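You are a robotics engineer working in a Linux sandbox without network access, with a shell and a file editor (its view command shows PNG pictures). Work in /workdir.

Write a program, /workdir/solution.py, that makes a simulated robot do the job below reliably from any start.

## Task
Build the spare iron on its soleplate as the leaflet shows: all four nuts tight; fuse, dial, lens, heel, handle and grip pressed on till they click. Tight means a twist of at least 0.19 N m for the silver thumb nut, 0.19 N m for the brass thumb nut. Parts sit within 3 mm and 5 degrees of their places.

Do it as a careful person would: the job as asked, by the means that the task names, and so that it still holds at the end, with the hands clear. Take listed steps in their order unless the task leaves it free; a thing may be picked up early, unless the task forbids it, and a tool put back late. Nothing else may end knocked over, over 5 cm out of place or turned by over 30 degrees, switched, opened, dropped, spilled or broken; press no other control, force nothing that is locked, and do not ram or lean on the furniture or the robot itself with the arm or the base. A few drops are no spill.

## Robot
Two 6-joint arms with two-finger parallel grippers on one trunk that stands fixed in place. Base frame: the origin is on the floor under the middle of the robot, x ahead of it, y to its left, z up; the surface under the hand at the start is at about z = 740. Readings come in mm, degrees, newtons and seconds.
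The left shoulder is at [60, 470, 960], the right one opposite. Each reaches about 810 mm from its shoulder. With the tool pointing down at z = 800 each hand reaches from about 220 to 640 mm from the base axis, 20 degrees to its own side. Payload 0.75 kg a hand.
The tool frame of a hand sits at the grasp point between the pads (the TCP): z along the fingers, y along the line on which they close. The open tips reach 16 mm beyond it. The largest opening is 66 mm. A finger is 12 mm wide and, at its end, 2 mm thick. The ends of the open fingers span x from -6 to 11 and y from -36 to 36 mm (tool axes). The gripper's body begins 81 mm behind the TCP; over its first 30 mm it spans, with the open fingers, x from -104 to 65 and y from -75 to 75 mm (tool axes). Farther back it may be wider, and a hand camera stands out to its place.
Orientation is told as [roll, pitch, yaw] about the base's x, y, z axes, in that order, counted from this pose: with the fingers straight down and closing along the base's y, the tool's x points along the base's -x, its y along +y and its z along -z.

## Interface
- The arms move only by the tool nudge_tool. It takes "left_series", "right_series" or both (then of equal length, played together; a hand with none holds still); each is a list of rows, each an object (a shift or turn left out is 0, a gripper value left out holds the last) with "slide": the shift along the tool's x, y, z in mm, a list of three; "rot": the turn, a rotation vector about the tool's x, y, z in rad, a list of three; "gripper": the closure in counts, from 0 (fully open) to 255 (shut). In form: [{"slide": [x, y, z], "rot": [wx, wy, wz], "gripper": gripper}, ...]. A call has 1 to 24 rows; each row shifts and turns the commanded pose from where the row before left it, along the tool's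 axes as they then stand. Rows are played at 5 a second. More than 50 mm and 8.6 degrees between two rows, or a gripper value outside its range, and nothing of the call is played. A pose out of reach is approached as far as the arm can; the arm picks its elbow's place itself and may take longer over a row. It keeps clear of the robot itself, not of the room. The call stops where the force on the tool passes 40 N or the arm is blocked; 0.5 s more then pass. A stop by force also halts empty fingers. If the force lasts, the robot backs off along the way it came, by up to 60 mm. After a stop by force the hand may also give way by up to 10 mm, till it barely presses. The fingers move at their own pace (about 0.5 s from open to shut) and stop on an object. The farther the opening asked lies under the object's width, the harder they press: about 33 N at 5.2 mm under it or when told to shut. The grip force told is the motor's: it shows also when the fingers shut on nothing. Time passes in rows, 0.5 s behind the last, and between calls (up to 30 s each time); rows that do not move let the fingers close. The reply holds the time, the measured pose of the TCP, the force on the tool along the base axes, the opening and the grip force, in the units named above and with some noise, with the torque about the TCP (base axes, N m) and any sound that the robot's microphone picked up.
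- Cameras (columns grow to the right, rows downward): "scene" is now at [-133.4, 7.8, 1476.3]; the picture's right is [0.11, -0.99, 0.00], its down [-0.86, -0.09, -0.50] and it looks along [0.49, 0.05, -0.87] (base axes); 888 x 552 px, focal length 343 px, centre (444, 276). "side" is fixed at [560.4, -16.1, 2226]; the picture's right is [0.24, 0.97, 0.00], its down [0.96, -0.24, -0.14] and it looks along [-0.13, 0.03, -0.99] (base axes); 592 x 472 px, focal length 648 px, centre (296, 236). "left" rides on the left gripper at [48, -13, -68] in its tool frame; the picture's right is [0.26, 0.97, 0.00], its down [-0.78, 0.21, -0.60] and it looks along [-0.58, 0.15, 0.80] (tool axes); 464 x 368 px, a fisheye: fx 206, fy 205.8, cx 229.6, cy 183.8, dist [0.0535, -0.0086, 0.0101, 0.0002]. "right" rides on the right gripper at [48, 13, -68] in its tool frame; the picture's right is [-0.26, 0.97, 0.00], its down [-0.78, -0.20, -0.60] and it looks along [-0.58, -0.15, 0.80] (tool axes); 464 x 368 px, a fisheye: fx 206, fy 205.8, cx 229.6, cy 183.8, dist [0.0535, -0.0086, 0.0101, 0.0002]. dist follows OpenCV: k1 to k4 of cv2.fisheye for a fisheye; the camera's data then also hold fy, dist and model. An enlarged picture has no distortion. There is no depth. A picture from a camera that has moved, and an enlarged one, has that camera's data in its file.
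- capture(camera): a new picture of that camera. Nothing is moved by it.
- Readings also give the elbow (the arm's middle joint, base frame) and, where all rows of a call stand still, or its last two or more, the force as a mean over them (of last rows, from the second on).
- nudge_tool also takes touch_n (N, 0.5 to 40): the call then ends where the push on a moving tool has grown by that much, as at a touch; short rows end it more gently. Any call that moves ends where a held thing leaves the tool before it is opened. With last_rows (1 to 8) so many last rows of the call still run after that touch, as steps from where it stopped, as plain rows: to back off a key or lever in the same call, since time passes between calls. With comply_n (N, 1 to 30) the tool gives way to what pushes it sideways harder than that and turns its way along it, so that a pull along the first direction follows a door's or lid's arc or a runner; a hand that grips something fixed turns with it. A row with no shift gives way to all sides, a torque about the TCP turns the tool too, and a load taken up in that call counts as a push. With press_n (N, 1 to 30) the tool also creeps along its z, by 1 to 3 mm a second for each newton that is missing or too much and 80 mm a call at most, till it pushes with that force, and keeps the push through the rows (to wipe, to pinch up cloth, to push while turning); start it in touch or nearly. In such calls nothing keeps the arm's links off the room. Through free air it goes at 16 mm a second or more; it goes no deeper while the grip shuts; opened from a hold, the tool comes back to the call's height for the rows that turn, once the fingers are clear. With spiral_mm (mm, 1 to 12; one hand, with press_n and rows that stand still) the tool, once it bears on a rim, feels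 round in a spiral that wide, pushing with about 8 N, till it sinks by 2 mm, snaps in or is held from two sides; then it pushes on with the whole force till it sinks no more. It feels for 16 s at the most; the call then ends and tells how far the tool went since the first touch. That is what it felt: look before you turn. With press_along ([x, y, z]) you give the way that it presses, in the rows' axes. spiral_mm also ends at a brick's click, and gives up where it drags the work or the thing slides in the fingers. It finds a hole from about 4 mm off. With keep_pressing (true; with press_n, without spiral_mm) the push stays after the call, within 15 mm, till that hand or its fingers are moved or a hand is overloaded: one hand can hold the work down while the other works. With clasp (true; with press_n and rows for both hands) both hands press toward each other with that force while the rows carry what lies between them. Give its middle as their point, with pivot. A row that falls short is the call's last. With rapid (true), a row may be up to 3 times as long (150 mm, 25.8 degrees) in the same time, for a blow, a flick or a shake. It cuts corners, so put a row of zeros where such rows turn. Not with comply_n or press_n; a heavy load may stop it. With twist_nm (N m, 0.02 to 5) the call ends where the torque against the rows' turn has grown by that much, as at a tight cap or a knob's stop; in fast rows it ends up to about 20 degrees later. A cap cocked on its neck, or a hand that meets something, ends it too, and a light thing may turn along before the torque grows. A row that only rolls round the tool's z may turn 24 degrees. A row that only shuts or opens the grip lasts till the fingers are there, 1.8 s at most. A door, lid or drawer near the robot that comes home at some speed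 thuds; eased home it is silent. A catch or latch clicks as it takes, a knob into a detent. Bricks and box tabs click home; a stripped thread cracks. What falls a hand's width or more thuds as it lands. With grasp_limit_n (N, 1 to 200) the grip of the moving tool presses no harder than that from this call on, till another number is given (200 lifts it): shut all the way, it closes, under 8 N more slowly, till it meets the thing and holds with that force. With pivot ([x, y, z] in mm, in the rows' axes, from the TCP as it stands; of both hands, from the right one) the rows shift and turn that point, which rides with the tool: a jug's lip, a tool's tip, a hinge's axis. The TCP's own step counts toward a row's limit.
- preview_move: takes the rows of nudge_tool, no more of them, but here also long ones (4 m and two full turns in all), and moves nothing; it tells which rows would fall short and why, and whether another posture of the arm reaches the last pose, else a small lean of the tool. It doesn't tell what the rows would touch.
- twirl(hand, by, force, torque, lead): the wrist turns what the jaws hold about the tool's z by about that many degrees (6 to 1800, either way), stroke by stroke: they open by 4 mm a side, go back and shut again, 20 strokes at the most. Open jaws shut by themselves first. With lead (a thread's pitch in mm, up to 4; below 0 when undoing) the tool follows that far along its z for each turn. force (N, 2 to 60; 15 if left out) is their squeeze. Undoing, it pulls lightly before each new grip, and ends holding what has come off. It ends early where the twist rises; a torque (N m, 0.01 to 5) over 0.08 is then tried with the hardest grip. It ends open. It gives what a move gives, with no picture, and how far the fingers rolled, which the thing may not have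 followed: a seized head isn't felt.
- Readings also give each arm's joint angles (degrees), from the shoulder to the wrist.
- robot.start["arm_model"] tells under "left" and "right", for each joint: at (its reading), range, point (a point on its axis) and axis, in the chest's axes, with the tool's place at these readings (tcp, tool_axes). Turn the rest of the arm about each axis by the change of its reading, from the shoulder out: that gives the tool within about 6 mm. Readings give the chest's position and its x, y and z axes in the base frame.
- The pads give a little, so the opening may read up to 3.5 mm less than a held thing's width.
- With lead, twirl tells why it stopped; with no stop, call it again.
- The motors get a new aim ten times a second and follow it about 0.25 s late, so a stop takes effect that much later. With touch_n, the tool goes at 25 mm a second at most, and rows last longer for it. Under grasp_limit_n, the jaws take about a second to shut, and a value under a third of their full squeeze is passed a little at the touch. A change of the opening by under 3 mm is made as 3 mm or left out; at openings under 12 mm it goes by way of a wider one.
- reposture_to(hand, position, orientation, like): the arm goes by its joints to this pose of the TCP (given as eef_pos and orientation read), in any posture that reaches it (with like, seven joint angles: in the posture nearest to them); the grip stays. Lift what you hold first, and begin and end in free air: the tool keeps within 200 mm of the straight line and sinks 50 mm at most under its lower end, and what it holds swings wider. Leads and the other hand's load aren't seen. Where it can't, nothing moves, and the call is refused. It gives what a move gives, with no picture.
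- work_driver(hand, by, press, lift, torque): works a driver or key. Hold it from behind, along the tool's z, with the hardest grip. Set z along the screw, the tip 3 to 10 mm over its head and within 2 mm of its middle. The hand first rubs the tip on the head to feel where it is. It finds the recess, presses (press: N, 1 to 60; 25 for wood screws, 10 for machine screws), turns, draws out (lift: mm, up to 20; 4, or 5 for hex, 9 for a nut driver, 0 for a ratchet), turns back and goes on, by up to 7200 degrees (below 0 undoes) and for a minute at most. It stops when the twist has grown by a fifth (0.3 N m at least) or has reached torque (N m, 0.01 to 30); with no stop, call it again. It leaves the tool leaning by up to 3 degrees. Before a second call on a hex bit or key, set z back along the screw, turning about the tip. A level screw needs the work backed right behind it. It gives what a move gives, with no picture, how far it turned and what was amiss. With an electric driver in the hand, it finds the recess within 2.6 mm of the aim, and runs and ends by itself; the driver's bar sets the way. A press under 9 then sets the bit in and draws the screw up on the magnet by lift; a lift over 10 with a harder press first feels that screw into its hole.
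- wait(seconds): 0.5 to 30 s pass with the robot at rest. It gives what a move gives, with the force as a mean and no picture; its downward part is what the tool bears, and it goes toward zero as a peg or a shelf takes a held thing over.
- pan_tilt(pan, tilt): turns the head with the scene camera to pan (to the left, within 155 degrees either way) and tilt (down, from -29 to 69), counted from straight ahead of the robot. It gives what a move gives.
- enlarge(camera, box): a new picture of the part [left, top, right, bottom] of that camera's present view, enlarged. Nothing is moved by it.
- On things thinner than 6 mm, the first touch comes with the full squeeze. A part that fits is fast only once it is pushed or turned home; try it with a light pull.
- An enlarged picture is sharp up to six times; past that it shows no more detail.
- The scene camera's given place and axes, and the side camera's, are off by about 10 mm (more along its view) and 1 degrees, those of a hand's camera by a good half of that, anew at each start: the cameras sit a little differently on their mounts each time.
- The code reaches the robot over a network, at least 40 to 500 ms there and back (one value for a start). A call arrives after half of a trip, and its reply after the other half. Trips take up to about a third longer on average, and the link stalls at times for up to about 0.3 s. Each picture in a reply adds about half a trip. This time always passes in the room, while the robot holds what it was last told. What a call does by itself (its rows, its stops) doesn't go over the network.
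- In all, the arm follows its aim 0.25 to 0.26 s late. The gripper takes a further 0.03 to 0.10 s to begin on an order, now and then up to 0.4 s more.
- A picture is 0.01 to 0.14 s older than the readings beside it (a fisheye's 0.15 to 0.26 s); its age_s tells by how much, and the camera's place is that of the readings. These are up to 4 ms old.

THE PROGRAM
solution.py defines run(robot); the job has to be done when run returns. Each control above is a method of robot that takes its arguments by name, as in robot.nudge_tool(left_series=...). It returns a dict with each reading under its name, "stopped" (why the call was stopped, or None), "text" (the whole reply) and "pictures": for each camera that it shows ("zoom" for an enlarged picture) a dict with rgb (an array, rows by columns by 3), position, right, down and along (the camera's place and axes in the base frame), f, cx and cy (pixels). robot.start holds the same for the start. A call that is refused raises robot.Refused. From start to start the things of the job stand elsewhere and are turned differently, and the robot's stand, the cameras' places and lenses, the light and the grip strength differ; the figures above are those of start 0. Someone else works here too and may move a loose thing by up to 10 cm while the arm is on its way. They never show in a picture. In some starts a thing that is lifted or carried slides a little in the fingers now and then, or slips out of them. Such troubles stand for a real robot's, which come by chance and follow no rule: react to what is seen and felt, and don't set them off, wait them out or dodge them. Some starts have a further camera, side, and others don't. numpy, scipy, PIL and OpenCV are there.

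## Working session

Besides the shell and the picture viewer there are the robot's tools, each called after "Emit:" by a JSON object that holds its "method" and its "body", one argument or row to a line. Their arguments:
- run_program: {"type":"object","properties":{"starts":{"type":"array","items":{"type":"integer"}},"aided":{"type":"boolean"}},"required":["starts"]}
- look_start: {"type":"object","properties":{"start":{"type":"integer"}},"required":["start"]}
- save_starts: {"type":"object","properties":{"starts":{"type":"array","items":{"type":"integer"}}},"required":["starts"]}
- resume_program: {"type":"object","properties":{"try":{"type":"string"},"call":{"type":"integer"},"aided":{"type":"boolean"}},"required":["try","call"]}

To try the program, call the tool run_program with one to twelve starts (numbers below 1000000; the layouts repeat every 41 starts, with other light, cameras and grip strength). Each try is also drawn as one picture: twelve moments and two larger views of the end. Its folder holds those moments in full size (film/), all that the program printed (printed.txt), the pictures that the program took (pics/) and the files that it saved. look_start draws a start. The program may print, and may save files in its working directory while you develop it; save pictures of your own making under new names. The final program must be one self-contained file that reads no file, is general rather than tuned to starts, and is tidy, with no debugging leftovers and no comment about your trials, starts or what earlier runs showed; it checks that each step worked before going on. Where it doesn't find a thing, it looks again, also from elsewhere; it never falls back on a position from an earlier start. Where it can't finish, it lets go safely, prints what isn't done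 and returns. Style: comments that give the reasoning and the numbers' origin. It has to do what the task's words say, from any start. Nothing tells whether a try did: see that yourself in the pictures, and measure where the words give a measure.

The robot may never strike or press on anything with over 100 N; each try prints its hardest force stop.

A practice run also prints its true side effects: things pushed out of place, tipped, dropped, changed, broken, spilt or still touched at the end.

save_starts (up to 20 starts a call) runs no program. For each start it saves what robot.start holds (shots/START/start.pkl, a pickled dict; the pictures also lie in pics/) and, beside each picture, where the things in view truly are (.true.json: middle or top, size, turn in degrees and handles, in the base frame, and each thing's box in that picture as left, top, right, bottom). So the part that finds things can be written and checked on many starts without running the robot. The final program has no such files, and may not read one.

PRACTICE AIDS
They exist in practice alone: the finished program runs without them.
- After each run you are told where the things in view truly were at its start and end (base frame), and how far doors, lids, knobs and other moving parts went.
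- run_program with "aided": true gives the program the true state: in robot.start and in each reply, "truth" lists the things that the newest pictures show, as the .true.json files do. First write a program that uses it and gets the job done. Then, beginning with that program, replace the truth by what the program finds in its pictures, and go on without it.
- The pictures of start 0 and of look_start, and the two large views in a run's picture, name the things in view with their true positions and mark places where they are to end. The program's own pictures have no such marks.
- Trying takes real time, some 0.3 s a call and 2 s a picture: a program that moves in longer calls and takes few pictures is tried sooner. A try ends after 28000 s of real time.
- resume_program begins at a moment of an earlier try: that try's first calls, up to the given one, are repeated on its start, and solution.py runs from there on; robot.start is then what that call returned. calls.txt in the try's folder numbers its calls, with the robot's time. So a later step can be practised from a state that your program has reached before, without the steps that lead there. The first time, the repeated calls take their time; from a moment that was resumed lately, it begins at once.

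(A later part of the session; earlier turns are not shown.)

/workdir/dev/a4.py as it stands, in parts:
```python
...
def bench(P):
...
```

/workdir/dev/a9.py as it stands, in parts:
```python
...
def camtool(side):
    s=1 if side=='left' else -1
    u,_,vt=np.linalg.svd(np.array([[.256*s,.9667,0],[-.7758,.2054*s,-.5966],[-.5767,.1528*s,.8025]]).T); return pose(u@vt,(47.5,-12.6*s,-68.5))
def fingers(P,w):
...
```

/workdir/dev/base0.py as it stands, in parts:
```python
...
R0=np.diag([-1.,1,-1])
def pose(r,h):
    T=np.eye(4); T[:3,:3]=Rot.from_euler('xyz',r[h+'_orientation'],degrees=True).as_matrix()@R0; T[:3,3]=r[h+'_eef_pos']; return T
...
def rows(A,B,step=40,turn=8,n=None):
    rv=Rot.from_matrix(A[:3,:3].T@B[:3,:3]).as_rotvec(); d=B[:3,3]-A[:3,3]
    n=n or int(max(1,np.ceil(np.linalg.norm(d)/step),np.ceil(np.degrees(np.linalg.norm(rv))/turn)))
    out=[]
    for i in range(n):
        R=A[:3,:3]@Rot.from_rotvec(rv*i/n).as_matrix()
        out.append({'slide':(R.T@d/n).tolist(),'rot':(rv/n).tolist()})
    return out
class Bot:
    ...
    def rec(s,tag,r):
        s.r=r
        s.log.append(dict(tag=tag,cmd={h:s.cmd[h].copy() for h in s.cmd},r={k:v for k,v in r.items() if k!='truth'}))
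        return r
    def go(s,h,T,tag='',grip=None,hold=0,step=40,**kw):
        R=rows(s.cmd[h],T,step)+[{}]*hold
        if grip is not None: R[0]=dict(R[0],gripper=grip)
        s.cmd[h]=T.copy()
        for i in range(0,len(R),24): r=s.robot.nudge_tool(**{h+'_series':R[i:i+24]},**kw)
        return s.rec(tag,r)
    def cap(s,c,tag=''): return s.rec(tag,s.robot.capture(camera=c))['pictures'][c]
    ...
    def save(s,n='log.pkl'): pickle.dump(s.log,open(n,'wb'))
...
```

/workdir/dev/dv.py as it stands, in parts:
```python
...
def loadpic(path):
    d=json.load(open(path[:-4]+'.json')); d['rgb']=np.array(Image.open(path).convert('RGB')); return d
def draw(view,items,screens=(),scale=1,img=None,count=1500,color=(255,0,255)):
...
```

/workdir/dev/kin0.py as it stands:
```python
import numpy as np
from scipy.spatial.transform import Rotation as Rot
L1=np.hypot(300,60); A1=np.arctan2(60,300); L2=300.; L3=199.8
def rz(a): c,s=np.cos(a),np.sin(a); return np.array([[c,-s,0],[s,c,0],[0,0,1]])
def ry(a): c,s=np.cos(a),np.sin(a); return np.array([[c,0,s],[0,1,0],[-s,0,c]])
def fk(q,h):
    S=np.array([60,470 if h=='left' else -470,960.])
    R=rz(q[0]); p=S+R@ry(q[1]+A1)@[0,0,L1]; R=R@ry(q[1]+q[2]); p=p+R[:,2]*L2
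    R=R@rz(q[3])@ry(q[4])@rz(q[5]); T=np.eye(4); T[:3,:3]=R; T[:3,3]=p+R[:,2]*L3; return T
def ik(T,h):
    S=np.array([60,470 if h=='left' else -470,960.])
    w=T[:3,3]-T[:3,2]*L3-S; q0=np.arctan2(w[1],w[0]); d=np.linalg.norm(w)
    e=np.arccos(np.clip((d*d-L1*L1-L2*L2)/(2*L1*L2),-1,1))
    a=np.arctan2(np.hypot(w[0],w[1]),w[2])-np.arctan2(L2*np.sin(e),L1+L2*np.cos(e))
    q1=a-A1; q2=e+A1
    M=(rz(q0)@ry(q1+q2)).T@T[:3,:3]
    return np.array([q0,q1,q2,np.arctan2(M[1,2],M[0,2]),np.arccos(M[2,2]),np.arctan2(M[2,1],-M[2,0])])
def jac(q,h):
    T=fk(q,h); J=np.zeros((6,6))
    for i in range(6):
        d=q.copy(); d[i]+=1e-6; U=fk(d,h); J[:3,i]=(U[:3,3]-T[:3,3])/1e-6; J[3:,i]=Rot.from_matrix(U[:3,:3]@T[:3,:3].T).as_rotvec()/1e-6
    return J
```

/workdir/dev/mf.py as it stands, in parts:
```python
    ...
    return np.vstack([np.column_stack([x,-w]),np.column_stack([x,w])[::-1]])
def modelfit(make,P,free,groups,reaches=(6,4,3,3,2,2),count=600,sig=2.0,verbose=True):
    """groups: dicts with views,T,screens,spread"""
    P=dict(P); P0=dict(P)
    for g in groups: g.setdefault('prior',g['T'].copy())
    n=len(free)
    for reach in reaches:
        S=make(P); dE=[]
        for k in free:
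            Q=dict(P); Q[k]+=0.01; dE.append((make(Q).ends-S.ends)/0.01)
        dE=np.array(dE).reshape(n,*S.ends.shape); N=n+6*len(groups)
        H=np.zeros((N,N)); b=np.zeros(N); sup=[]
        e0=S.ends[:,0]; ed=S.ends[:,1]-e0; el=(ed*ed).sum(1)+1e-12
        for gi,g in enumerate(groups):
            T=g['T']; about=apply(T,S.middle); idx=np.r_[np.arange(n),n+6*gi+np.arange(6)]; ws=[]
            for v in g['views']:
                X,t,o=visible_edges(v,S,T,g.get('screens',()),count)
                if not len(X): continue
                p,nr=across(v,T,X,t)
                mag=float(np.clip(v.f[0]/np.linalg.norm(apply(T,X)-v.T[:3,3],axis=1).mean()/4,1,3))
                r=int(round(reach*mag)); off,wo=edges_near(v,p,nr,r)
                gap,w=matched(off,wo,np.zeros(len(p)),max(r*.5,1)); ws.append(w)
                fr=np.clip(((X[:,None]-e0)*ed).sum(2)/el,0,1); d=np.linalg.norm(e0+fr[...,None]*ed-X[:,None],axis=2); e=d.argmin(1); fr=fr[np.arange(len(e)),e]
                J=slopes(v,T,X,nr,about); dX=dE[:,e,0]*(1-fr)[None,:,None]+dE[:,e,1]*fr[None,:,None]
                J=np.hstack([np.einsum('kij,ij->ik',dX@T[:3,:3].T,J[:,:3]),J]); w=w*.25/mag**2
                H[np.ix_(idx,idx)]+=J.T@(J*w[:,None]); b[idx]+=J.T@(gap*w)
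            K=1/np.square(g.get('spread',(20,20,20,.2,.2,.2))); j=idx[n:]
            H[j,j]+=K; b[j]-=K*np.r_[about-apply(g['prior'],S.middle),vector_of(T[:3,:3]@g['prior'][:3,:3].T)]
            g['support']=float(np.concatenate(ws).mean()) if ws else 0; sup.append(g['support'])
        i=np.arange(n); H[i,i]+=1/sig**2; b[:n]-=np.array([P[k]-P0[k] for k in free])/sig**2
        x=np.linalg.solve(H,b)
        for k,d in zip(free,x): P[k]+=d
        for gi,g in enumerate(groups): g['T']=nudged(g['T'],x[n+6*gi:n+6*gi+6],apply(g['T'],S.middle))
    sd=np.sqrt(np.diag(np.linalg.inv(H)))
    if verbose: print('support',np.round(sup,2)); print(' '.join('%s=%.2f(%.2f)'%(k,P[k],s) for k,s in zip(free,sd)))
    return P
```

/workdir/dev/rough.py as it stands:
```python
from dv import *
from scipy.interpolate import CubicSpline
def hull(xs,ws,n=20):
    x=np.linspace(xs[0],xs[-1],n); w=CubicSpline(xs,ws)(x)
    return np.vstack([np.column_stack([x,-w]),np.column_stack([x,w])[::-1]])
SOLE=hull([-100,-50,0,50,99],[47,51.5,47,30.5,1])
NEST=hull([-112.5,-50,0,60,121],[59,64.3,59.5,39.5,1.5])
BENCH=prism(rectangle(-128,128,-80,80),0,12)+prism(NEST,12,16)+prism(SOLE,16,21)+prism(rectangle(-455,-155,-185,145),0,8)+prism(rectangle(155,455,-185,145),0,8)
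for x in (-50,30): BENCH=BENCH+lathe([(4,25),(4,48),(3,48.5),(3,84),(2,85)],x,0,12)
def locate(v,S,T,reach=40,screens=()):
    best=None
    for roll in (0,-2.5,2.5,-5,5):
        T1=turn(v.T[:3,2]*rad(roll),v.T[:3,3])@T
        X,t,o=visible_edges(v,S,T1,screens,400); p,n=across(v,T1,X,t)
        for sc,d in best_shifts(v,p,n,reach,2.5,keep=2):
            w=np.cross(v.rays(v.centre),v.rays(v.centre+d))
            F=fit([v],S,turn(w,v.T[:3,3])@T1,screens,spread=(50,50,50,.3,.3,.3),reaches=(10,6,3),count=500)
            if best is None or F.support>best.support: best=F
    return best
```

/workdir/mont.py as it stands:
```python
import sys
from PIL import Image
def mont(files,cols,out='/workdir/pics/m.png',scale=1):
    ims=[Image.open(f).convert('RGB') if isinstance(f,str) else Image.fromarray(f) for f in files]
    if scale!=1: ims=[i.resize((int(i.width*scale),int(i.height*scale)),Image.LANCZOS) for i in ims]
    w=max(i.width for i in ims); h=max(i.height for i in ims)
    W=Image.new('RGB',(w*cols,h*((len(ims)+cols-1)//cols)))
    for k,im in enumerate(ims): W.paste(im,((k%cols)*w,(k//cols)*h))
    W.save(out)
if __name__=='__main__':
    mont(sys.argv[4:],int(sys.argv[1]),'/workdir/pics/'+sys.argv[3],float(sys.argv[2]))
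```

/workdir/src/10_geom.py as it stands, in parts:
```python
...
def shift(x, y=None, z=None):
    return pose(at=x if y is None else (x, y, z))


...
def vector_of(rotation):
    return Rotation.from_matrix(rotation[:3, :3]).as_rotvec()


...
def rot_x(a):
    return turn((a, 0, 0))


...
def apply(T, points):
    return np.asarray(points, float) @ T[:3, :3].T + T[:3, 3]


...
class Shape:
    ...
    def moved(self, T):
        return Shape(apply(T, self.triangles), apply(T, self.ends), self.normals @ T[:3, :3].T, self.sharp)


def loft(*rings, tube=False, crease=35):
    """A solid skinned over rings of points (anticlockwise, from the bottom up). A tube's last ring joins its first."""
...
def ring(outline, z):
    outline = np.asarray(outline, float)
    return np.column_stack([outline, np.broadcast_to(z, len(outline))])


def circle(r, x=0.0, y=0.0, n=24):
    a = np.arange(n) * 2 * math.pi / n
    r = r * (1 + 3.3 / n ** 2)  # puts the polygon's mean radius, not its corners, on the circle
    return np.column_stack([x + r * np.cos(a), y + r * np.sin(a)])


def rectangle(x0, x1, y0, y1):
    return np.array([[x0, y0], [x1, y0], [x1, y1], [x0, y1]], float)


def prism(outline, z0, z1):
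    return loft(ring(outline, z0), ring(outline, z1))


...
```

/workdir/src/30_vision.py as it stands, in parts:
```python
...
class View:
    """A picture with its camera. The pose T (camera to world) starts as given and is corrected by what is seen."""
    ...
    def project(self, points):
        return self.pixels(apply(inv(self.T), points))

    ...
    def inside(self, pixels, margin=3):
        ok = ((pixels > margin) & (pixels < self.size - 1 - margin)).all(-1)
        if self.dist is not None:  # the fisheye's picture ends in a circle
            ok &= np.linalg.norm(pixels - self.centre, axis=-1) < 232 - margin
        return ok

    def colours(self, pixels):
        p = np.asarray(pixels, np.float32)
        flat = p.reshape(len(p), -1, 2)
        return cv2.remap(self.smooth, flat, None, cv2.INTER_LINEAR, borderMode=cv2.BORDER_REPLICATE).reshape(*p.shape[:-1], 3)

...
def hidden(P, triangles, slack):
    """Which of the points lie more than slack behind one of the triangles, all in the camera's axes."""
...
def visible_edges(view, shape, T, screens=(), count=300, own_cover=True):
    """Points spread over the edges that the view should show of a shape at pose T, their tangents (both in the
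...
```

```bash
cd /workdir/dev; export OMP_NUM_THREADS=1 OPENBLAS_NUM_THREADS=1; python3 - <<'EOF'
s=open('mf.py').read()
s=s.replace("""        S=make(P); dE=[]
        for k in free:
            Q=dict(P); Q[k]+=0.01; dE.append((make(Q).ends-S.ends)/0.01)
        dE=np.array(dE).reshape(n,*S.ends.shape); N=n+6*len(groups)
""","""        cache={}
        def built(arg):
            if arg not in cache:
                mk=make if arg is None else (lambda Q:make(Q,arg))
                S=mk(P); dE=np.array([(mk({**P,k:P[k]+.01}).ends-S.ends)/0.01 for k in free]).reshape(n,*S.ends.shape)
                e0=S.ends[:,0]; ed=S.ends[:,1]-e0; cache[arg]=S,dE,e0,ed,(ed*ed).sum(1)+1e-12
            return cache[arg]
        S=built(getattr(groups[0]['views'][0],'arg',None))[0]; mid=S.middle; N=n+6*len(groups)
""").replace("        e0=S.ends[:,0]; ed=S.ends[:,1]-e0; el=(ed*ed).sum(1)+1e-12\n        for gi","        for gi").replace("apply(T,S.middle); idx","apply(T,mid); idx").replace("""                X,t,o=visible_edges(v,S,T,g.get('screens',()),count)
""","""                S,dE,e0,ed,el=built(getattr(v,'arg',None))
                X,t,o=visible_edges(v,S,T,getattr(v,'screens',g.get('screens',())),count)
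                if outline: X,t=X[o],t[o]
""").replace("apply(g['prior'],S.middle)","apply(g['prior'],mid)").replace("apply(g['T'],S.middle))","apply(g['T'],mid))").replace("verbose=True):","verbose=True,outline=False):")
open('mf.py','w').write(s)
EOF
cat > a11.py <<'EOF'
from a9 import *
P=dict(xf=0,xn=9,sf=-.375,sy=.11,bz=-50,bx=15,br=10,hb=18,yb=23,zc=-37,xc=18.5,yc=21,ym=10.5,yt=1.)
vs=[]
for n,w in (('053',65.9),('058',19.1),('062',0)):
    v=View(loadpic(f'../runs/008_start0/pics/{n}_left.png')); v.T=camtool('left'); v.arg=w; vs.append(v)
G=[dict(views=vs,T=shift(5.5,.5,3),spread=(1,4,1,.01,.01,.01))]
for it in range(3): P=modelfit(fingers,P,list(P),G,reaches=(8,6,4,3,2,2),count=500,sig=1.5,outline=True)
print(G[0]['T'][:3,3],np.degrees(vector_of(G[0]['T'])))
pickle.dump(P,open('fingerP.pkl','wb'))
ims=[]
for v in vs:
    v.rgb=(np.clip(v.rgb/255*1.6,0,1)**0.55*255).astype(np.uint8); ims.append(draw(v,[(fingers(P,v.arg),G[0]['T'])],scale=2)[180:])
mont(ims,2,'../pics/f3.png')
EOF
time python3 a11.py
```

```text
support [0.4]
xf=-1.00(0.69) xn=9.03(0.67) sf=-0.36(0.01) sy=0.10(0.00) bz=-50.74(0.72) bx=15.09(0.94) br=10.58(0.62) hb=18.89(0.31) yb=22.75(0.42) zc=-36.49(1.39) xc=19.78(0.56) yc=21.81(1.12) ym=11.21(0.71) yt=1.04(1.17)
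support [0.4]
xf=-1.34(0.67) xn=8.76(0.66) sf=-0.35(0.01) sy=0.09(0.00) bz=-51.10(0.68) bx=15.66(0.81) br=10.34(0.59) hb=18.80(0.30) yb=22.85(0.41) zc=-36.26(1.34) xc=19.39(0.52) yc=22.65(0.99) ym=11.43(0.72) yt=1.14(1.21)
support [0.41]
xf=-1.49(0.66) xn=8.65(0.64) sf=-0.35(0.01) sy=0.09(0.00) bz=-51.25(0.68) bx=16.19(0.81) br=9.97(0.58) hb=18.96(0.33) yb=22.71(0.42) zc=-36.22(1.29) xc=19.08(0.51) yc=23.10(0.95) ym=11.54(0.71) yt=1.16(1.15)
[5.92 0.73 3.42] [ 0.01 -0.07  0.47]
real	0m4.155s
user	0m4.059s
sys	0m0.043s
```

View /workdir/pics/f3.png

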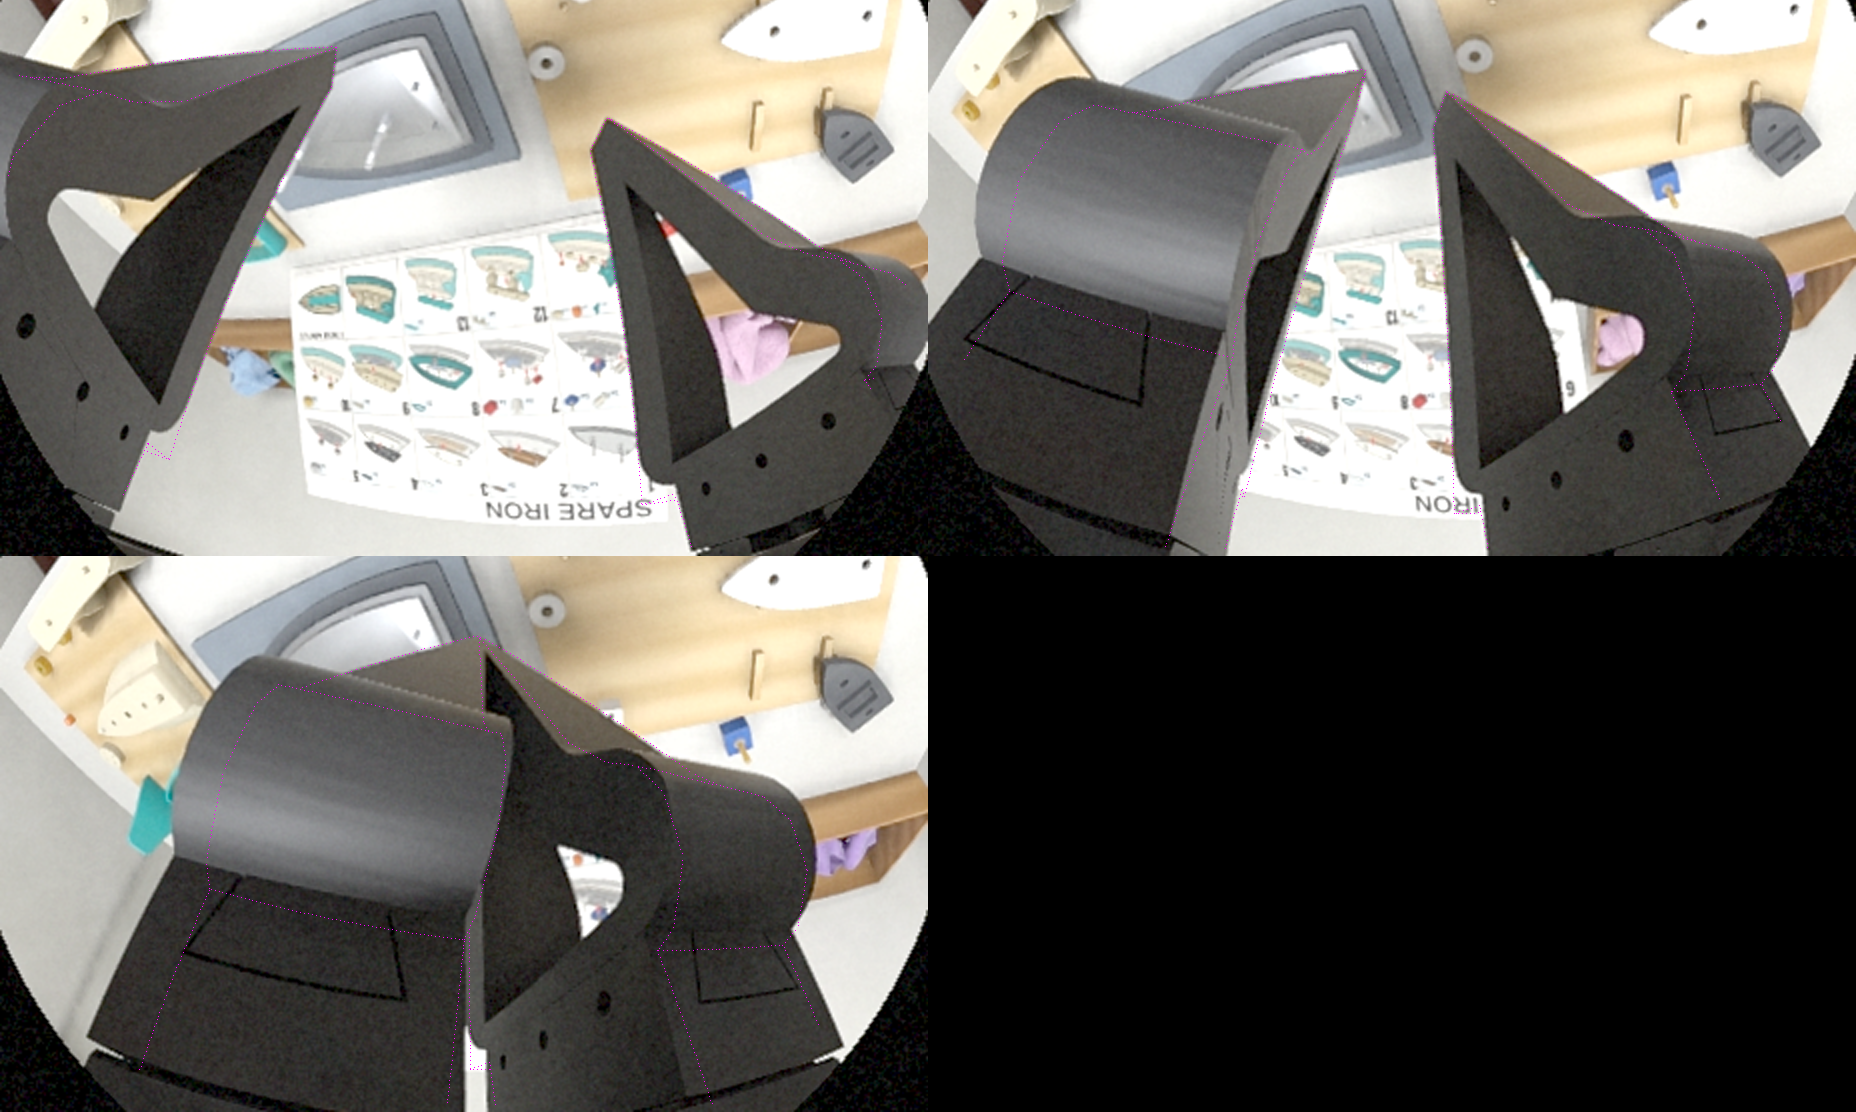

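```bash
cd /workdir/dev; export OMP_NUM_THREADS=1 OPENBLAS_NUM_THREADS=1; cat > a12.py <<'EOF'
from a9 import *
def fingers(P,w):
    g=P.get; S=None
    def far(z): return g('xf')+(16-z)*g('sf')
    def near(z): return g('xn')+(16-z)*g('sn')
    def yin(z): return (16-z)*g('sy')
    secs=[(g('z0'),g('yb')),(-35,g('yc')),(-10,g('ym')),(16,g('yt'))]
    for s in (1,-1):
        sp=lambda a,b:sorted((s*(w/2+a),s*(w/2+b)))
        F=loft(*[ring(rectangle(far(z),near(z),*sp(yin(z),yo)),z) for z,yo in secs],crease=60)
        F=F+prism(rectangle(-g('hb'),g('hb'),*sp(g('yi'),g('yb'))),-76,g('z0'))
        F=F+prism(circle(g('br'),g('bx'),-g('bz'),16),*sp(g('yr'),g('yb'))).moved(rot_x(rad(-90)))
        S=F if S is None else S+F
    return S
P=dict(xf=-1,xn=9,sf=-.35,sn=.2,sy=.095,z0=-56.5,bz=-49.5,bx=18,br=10.5,hb=19.5,yb=23.5,yi=7.5,yr=6,yc=22.5,ym=11.3,yt=1.2)
if __name__=='__main__':
    vs=[]
    for n,w in (('053',65.9),('058',19.1),('062',0)):
        v=View(loadpic(f'../runs/008_start0/pics/{n}_left.png')); v.T=camtool('left'); v.arg=w; vs.append(v)
    G=[dict(views=vs,T=shift(5.5,.7,3.3),spread=(1,4,1,.01,.01,.01))]
    for it in range(3): P=modelfit(fingers,P,list(P),G,reaches=(12,8,6,4,3,2,2),count=500,sig=1.5,outline=True)
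    print(G[0]['T'][:3,3],np.degrees(vector_of(G[0]['T'])))
    pickle.dump(P,open('fingerP.pkl','wb'))
    ims=[]
    for v in vs:
        v.rgb=(np.clip(v.rgb/255*1.6,0,1)**0.55*255).astype(np.uint8); ims.append(draw(v,[(fingers(P,v.arg),G[0]['T'])],scale=1.5)[130:])
    mont(ims,2,'../pics/f4.png')
EOF
time python3 a12.py
```

```text
support [0.46]
xf=-1.83(0.72) xn=8.26(0.68) sf=-0.37(0.02) sn=0.19(0.01) sy=0.10(0.00) z0=-55.73(0.60) bz=-50.15(0.64) bx=16.86(0.31) br=9.61(0.20) hb=18.80(0.27) yb=25.05(0.30) yi=6.84(0.18) yr=6.18(0.24) yc=22.54(1.07) ym=11.81(0.87) yt=1.05(1.24)
support [0.48]
xf=-2.20(0.69) xn=7.92(0.65) sf=-0.36(0.02) sn=0.20(0.01) sy=0.10(0.00) z0=-55.74(0.60) bz=-50.09(0.63) bx=16.74(0.30) br=9.61(0.19) hb=18.74(0.26) yb=25.07(0.29) yi=6.81(0.18) yr=6.27(0.24) yc=22.68(1.05) ym=12.02(0.84) yt=1.05(1.24)
support [0.48]
xf=-2.33(0.68) xn=7.81(0.64) sf=-0.36(0.02) sn=0.20(0.01) sy=0.10(0.00) z0=-55.72(0.60) bz=-50.05(0.64) bx=16.73(0.30) br=9.60(0.20) hb=18.72(0.26) yb=25.06(0.29) yi=6.81(0.17) yr=6.29(0.24) yc=22.75(1.03) ym=12.25(0.85) yt=1.09(1.24)
[6.72 0.68 3.62] [-0.36 -0.14  0.19]
real	0m5.717s
user	0m5.572s
sys	0m0.059s
```

View /workdir/pics/f4.png

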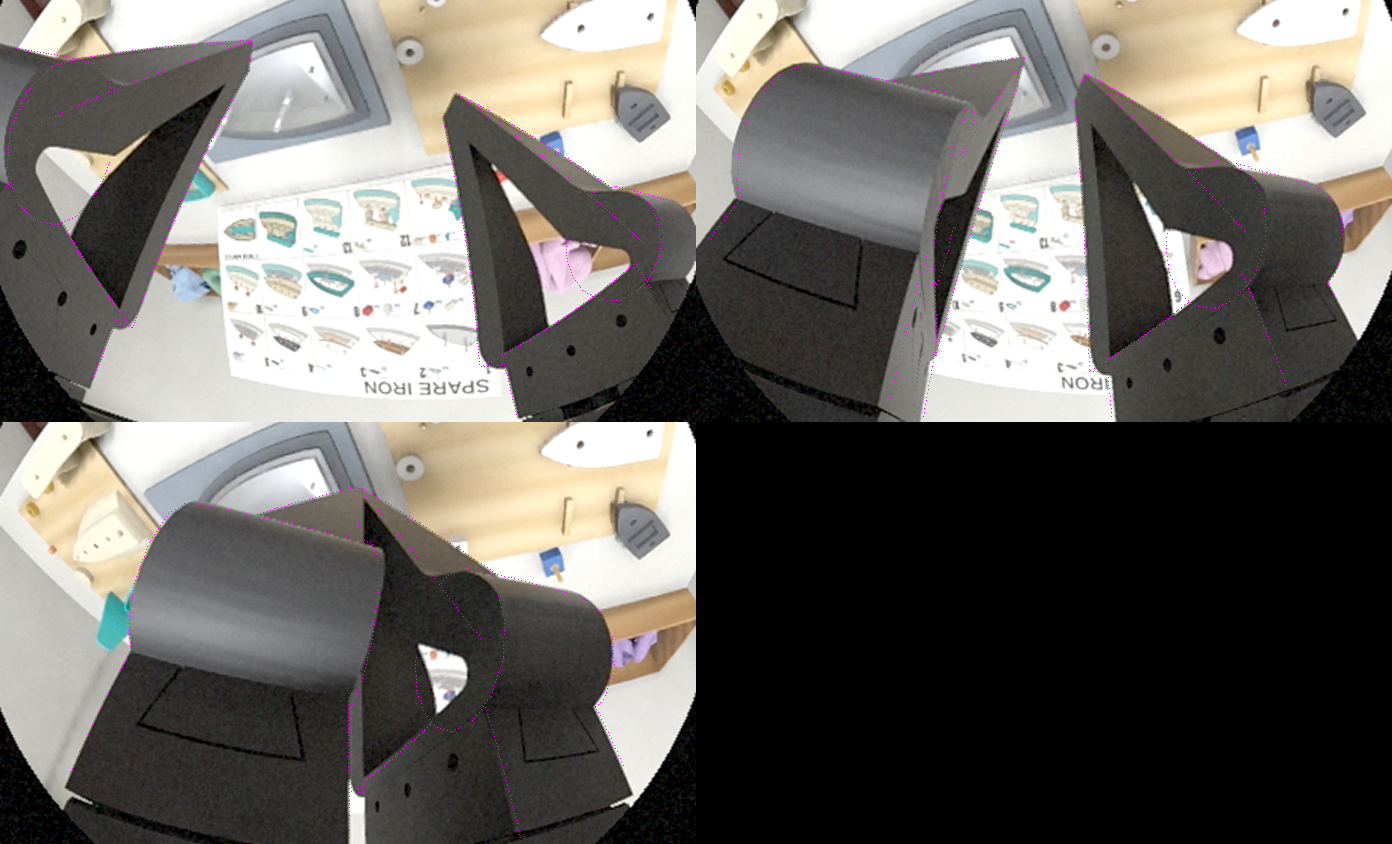

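```bash
cd /workdir/dev; export OMP_NUM_THREADS=1 OPENBLAS_NUM_THREADS=1; cat > a13.py <<'EOF'
from a4 import *
D=pickle.load(open('hand006.pkl','rb')); S=bench(pickle.load(open('benchP.pkl','rb'))); rng=np.random.default_rng(0)
def box(x0,x1,y0,y1,z): return np.column_stack([rng.uniform(x0,x1,200),rng.uniform(y0,y1,200),np.full(200,z)])
R=dict(table=np.vstack([box(-150,150,-150,-95,0),box(-150,150,90,120,0),box(135,148,-80,80,0),box(-148,-135,-80,80,0)]),wood=np.vstack([box(158,175,-180,140,8),box(-175,-158,-180,140,8)]),jig=np.vstack([box(60,124,55,76,12),box(60,124,-76,-55,12),box(-125,-117,-70,70,12)]),rim=np.vstack([box(-80,-20,54,60,16),box(-80,-20,-60,-54,16)]),steel=box(-70,20,-30,30,24))
for st in range(6):
  for h in ('left','right'):
    o=[]
    for k,X in R.items():
        C=[]
        for d in D:
            if d['st']==st and d['h']==h:
                v=View(d['pic']); p=v.project(apply(d['T'],X)); ok=v.inside(p)&~hidden(apply(inv(v.T)@d['T'],X),apply(inv(camtool(h)),fingers(h).triangles),.5)&(apply(inv(v.T)@d['T'],X)[:,2]>0)
                if ok.any(): C.append(v.colours(p[ok]))
        C=np.vstack(C)+4; L=np.log(C); a=L[:,0]-L[:,1]; b=L[:,2]-L[:,1]; mad=lambda x:np.median(abs(x-np.median(x)))*1.5
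        o.append('%s %+.2f~%.2f %+.2f~%.2f %3d..%3d'%(k,np.median(a),mad(a),np.median(b),mad(b),*np.percentile(C.max(1),[10,90])))
    print(st,h[0],' | '.join(o))
EOF
python3 a13.py; cd ..; python3 - <<'EOF'
from mont import *
from PIL import Image
import numpy as np,glob
ims=[np.array(Image.open(glob.glob(f'shots/{i}/pics/*scene.png')[0]).convert('RGB'))[20:400,120:800] for i in (2,4,7,11,15,21,27,32,35,38,13,18)]
mont(ims,3,'pics/s12.png',0.95)
EOF
```

```text
0 l table -0.00~0.01 -0.02~0.01  92..167 | wood +0.15~0.03 -0.32~0.07  73..183 | jig -0.10~0.01 +0.09~0.01  80..109 | rim -0.03~0.04 +0.03~0.07  11.. 68 | steel -0.01~0.01 -0.02~0.02  72..110
0 r table +0.01~0.01 -0.03~0.02  79..219 | wood +0.16~0.04 -0.30~0.09  59..221 | jig -0.07~0.02 +0.07~0.02  57..141 | rim -0.04~0.01 +0.06~0.01  70.. 91 | steel -0.00~0.01 +0.01~0.02 109..226
1 l table +0.04~0.01 +0.01~0.01 124..207 | wood +0.20~0.02 -0.29~0.06 135..219 | jig -0.05~0.01 +0.13~0.01 108..130 | rim +0.01~0.03 +0.07~0.05  19.. 80 | steel +0.04~0.01 +0.01~0.02  90..124
1 r table -0.01~0.01 +0.04~0.02  67..189 | wood +0.14~0.04 -0.22~0.09  58..189 | jig -0.10~0.02 +0.15~0.02  51..129 | rim -0.06~0.01 +0.14~0.01  66.. 84 | steel -0.03~0.01 +0.09~0.02  99..210
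2 l table +0.04~0.01 -0.07~0.01 118..225 | wood +0.20~0.03 -0.36~0.06 128..231 | jig -0.05~0.01 +0.05~0.00 104..127 | rim +0.04~0.03 -0.05~0.06  16.. 85 | steel +0.04~0.01 -0.07~0.02  95..135
2 r table +0.04~0.01 -0.08~0.03  63..198 | wood +0.18~0.06 -0.36~0.12  53..206 | jig -0.04~0.02 +0.01~0.02  49..115 | rim -0.01~0.01 +0.00~0.02  61.. 81 | steel +0.03~0.01 -0.05~0.03 100..206
3 l table +0.02~0.01 -0.01~0.01 127..232 | wood +0.16~0.05 -0.29~0.07 110..240 | jig -0.07~0.01 +0.10~0.01 102..143 | rim -0.02~0.03 +0.06~0.04  20.. 87 | steel +0.02~0.01 -0.01~0.02  97..135
3 r table +0.05~0.02 -0.04~0.03  82..218 | wood +0.19~0.05 -0.31~0.08  57..225 | jig -0.03~0.02 +0.07~0.02  59..125 | rim +0.01~0.01 +0.06~0.01  71.. 97 | steel +0.04~0.01 +0.00~0.02 116..226
4 l table +0.02~0.01 -0.00~0.01 107..188 | wood +0.18~0.04 -0.30~0.09 123..200 | jig -0.07~0.01 +0.12~0.01  90..124 | rim -0.02~0.03 +0.08~0.03  34..107 | steel +0.02~0.01 +0.00~0.02  75..112
4 r table +0.01~0.01 +0.01~0.02  89..209 | wood +0.17~0.03 -0.30~0.06 104..212 | jig -0.07~0.01 +0.11~0.01  91..135 | rim -0.04~0.02 +0.10~0.02  74..112 | steel +0.00~0.01 +0.04~0.02 112..207
5 l table +0.02~0.01 +0.00~0.01 116..200 | wood +0.17~0.05 -0.27~0.08 109..224 | jig -0.07~0.01 +0.13~0.01  84..124 | rim -0.00~0.04 +0.07~0.06  15.. 77 | steel +0.02~0.01 +0.02~0.02  86..124
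5 r table -0.04~0.01 +0.06~0.02  87..223 | wood +0.11~0.04 -0.21~0.08  76..202 | jig -0.11~0.02 +0.15~0.04  61..136 | rim -0.09~0.01 +0.16~0.01  82..107 | steel -0.05~0.01 +0.09~0.02 112..251
```

View /workdir/pics/s12.png

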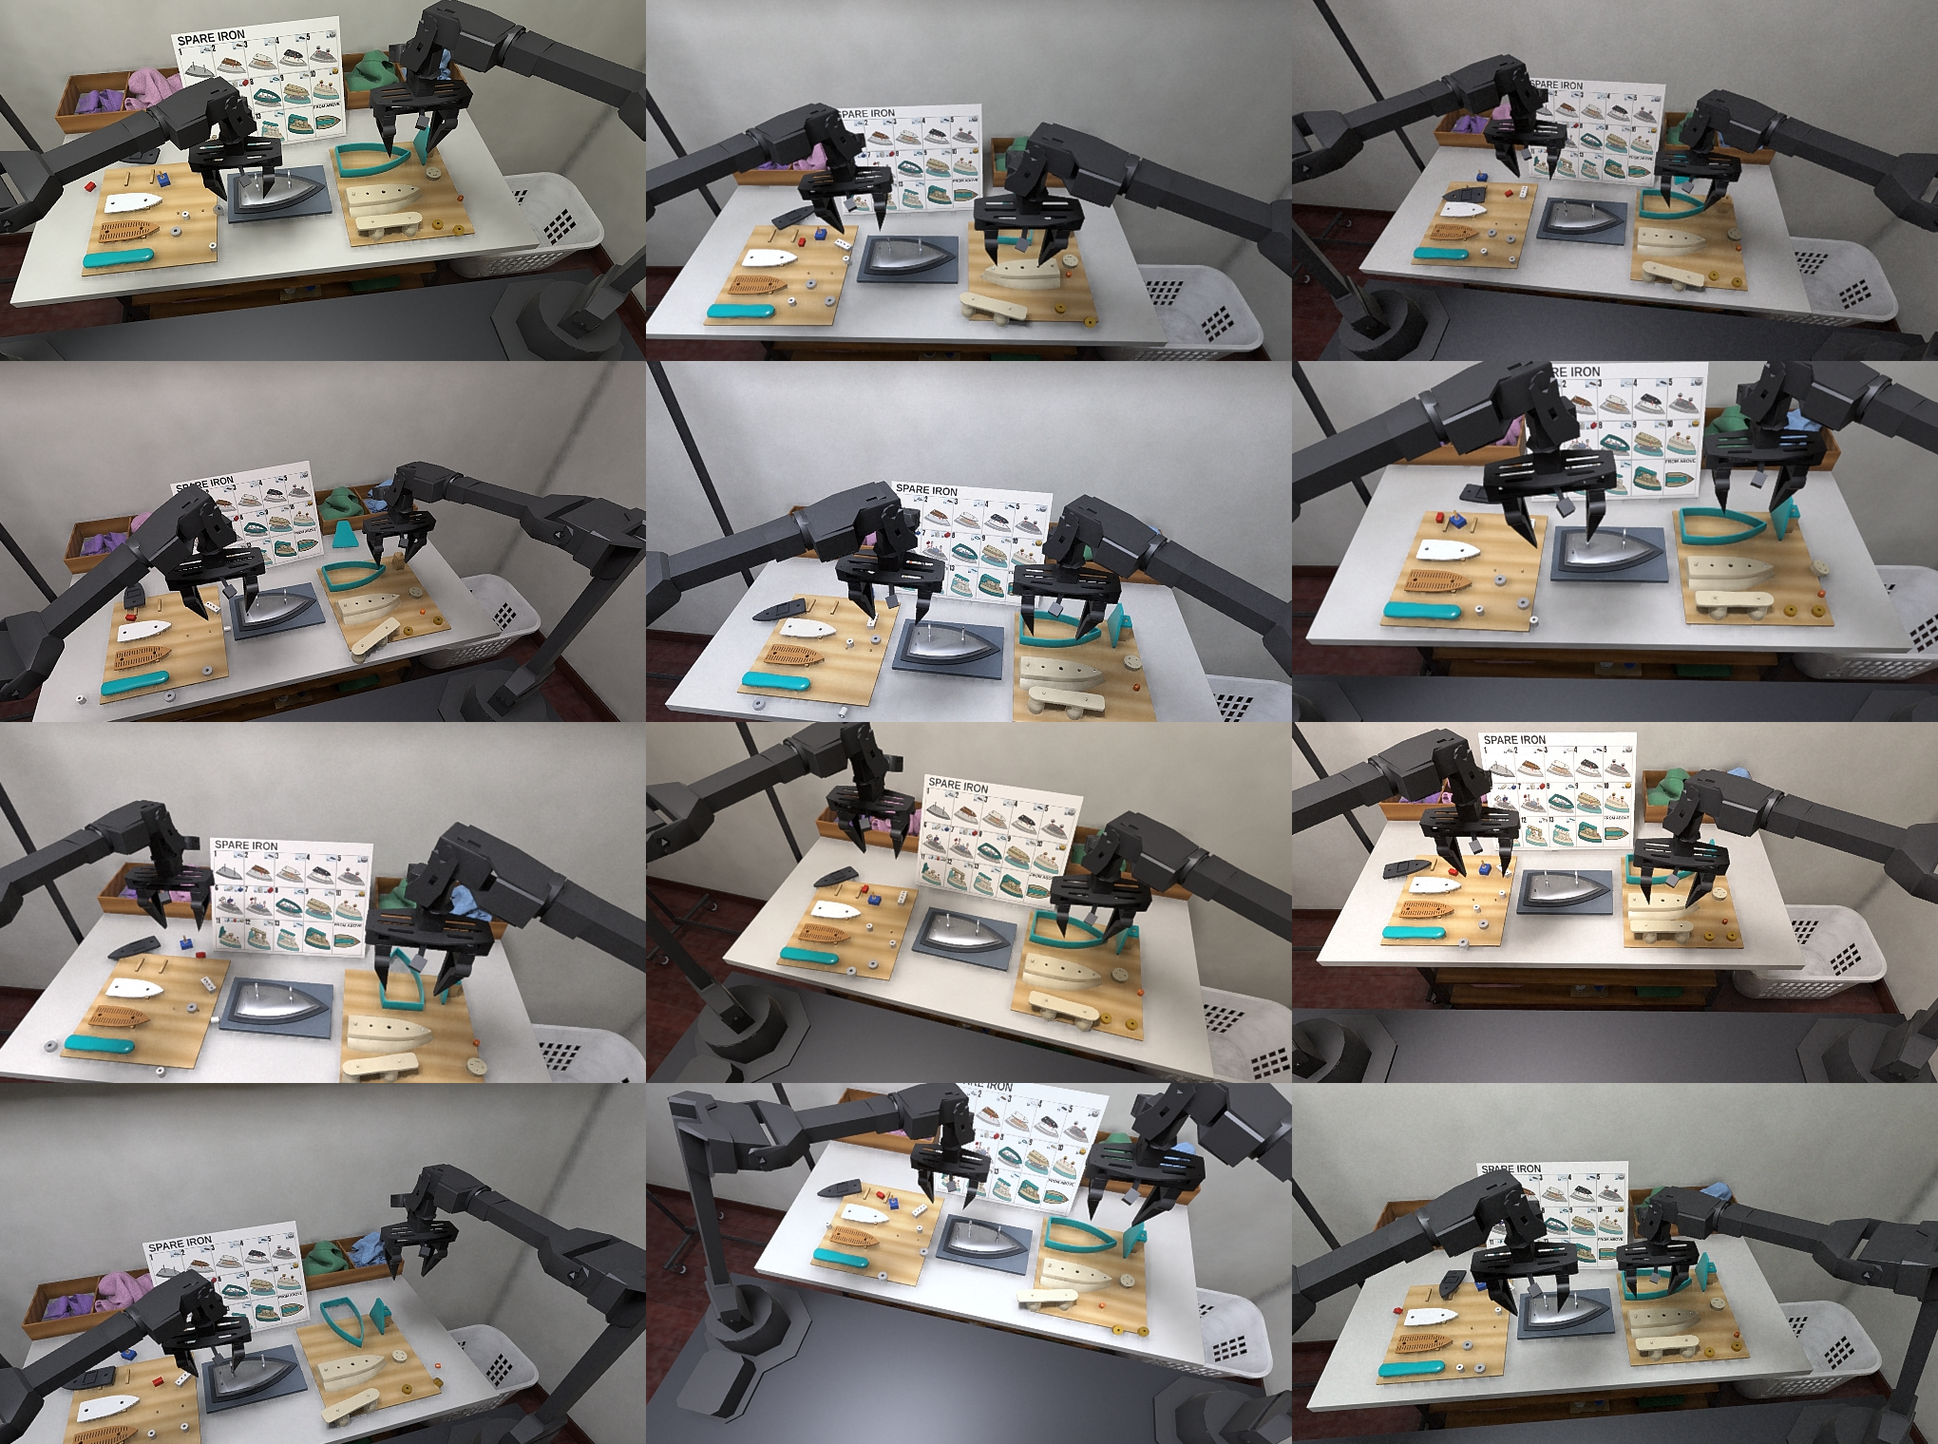

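```bash
cd /workdir/dev; cat > e4.py <<'EOF'
def run(robot):
    import os
    print({k:v for k,v in os.environ.items() if 'THREAD' in k})
    b=Bot(robot); h='left'
    for k in b.cmd: b.cmd[k][:3,:3]=R0
    b.go('right',mk([230,-520,1050]))
    np.set_printoptions(suppress=True,precision=2,linewidth=200)
    def show(tag):
        r=b.r; q=ik(pose(r,h),h); qc=ik(b.cmd[h],h)
        print('%-9s t%.1f'%(tag,r['clock']),np.degrees(q).round(0),np.degrees(qc-q),np.array(r[h+'_eef_pos'])-b.cmd[h][:3,3],r[h+'_force'],r['stopped'])
    def sync(T):
        e=Rot.from_matrix(T[:3,:3]@R0).as_euler('xyz',degrees=True)
        b.rec('sync',robot.reposture_to(hand=h,position=T[:3,3].tolist(),orientation=e.tolist())); b.cmd[h]=T.copy(); show('sync')
    def wait(s): b.rec('wait',robot.wait(seconds=s)); show('wait')
    T=mk([450,80,900],-45,25); sync(T); print(b.r['text'][:300]); wait(1); wait(5)
    q=ik(T,h)
    for s in (1,-1,1,-1):
        q=q+s*np.radians([4,-4,4,5,5,5]); b.go(h,fk(q,h),step=10); show('move%+d'%s); wait(.5); wait(1); wait(4)
    for P,az,lean in (([350,400,900],0,0),([600,300,860],-20,35),([260,200,860],-60,-15)):
        T=mk(P,az,lean); b.go(h,T); q=ik(T,h)
        for s in (1,-1):
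            q=q+s*np.radians([3,-3,3,3,3,3]); b.go(h,fk(q,h),step=10,hold=2); show('move%+d'%s)
    b.go(h,mk([330,50,830],-55,0),grip=255,hold=2); show('above'); b.cap(h,'free')
    for z in (790,770,755,740,725,710,695,680,710,740,770,800):
        b.go(h,mk([330,50,z],-55,0),step=5,hold=3); show('z%d'%z)
        if z in (770,680): b.cap(h,'z%d'%z)
    T=b.cmd[h].copy(); T[2,3]=700
    r=b.rec('touch',robot.nudge_tool(left_series=rows(b.cmd[h],T,10),touch_n=6)); b.cmd[h]=pose(r,h); show('touch'); print(r['text'][:300])
    T=b.cmd[h].copy(); T[2,3]+=50; b.go(h,T,step=10,hold=3); show('up50')
    sync(mk([330,50,800],-55,20)); b.go(h,mk([330,50,770],-55,20),step=5); show('near')
    r=b.rec('press',robot.nudge_tool(left_series=[{}]*20,press_n=24,press_along=(b.cmd[h][:3,:3].T@[0,0,-1]).tolist())); b.cmd[h]=pose(r,h); show('press'); print(r['text'][:400]); wait(1)
    T=b.cmd[h].copy(); T[2,3]+=50; b.go(h,T,step=10,hold=3); show('up50')
    sync(mk([330,50,900],-55,0))
    b.save()
EOF
cat base0.py kin0.py e4.py > ../solution.py
```

```text
(no output)
```

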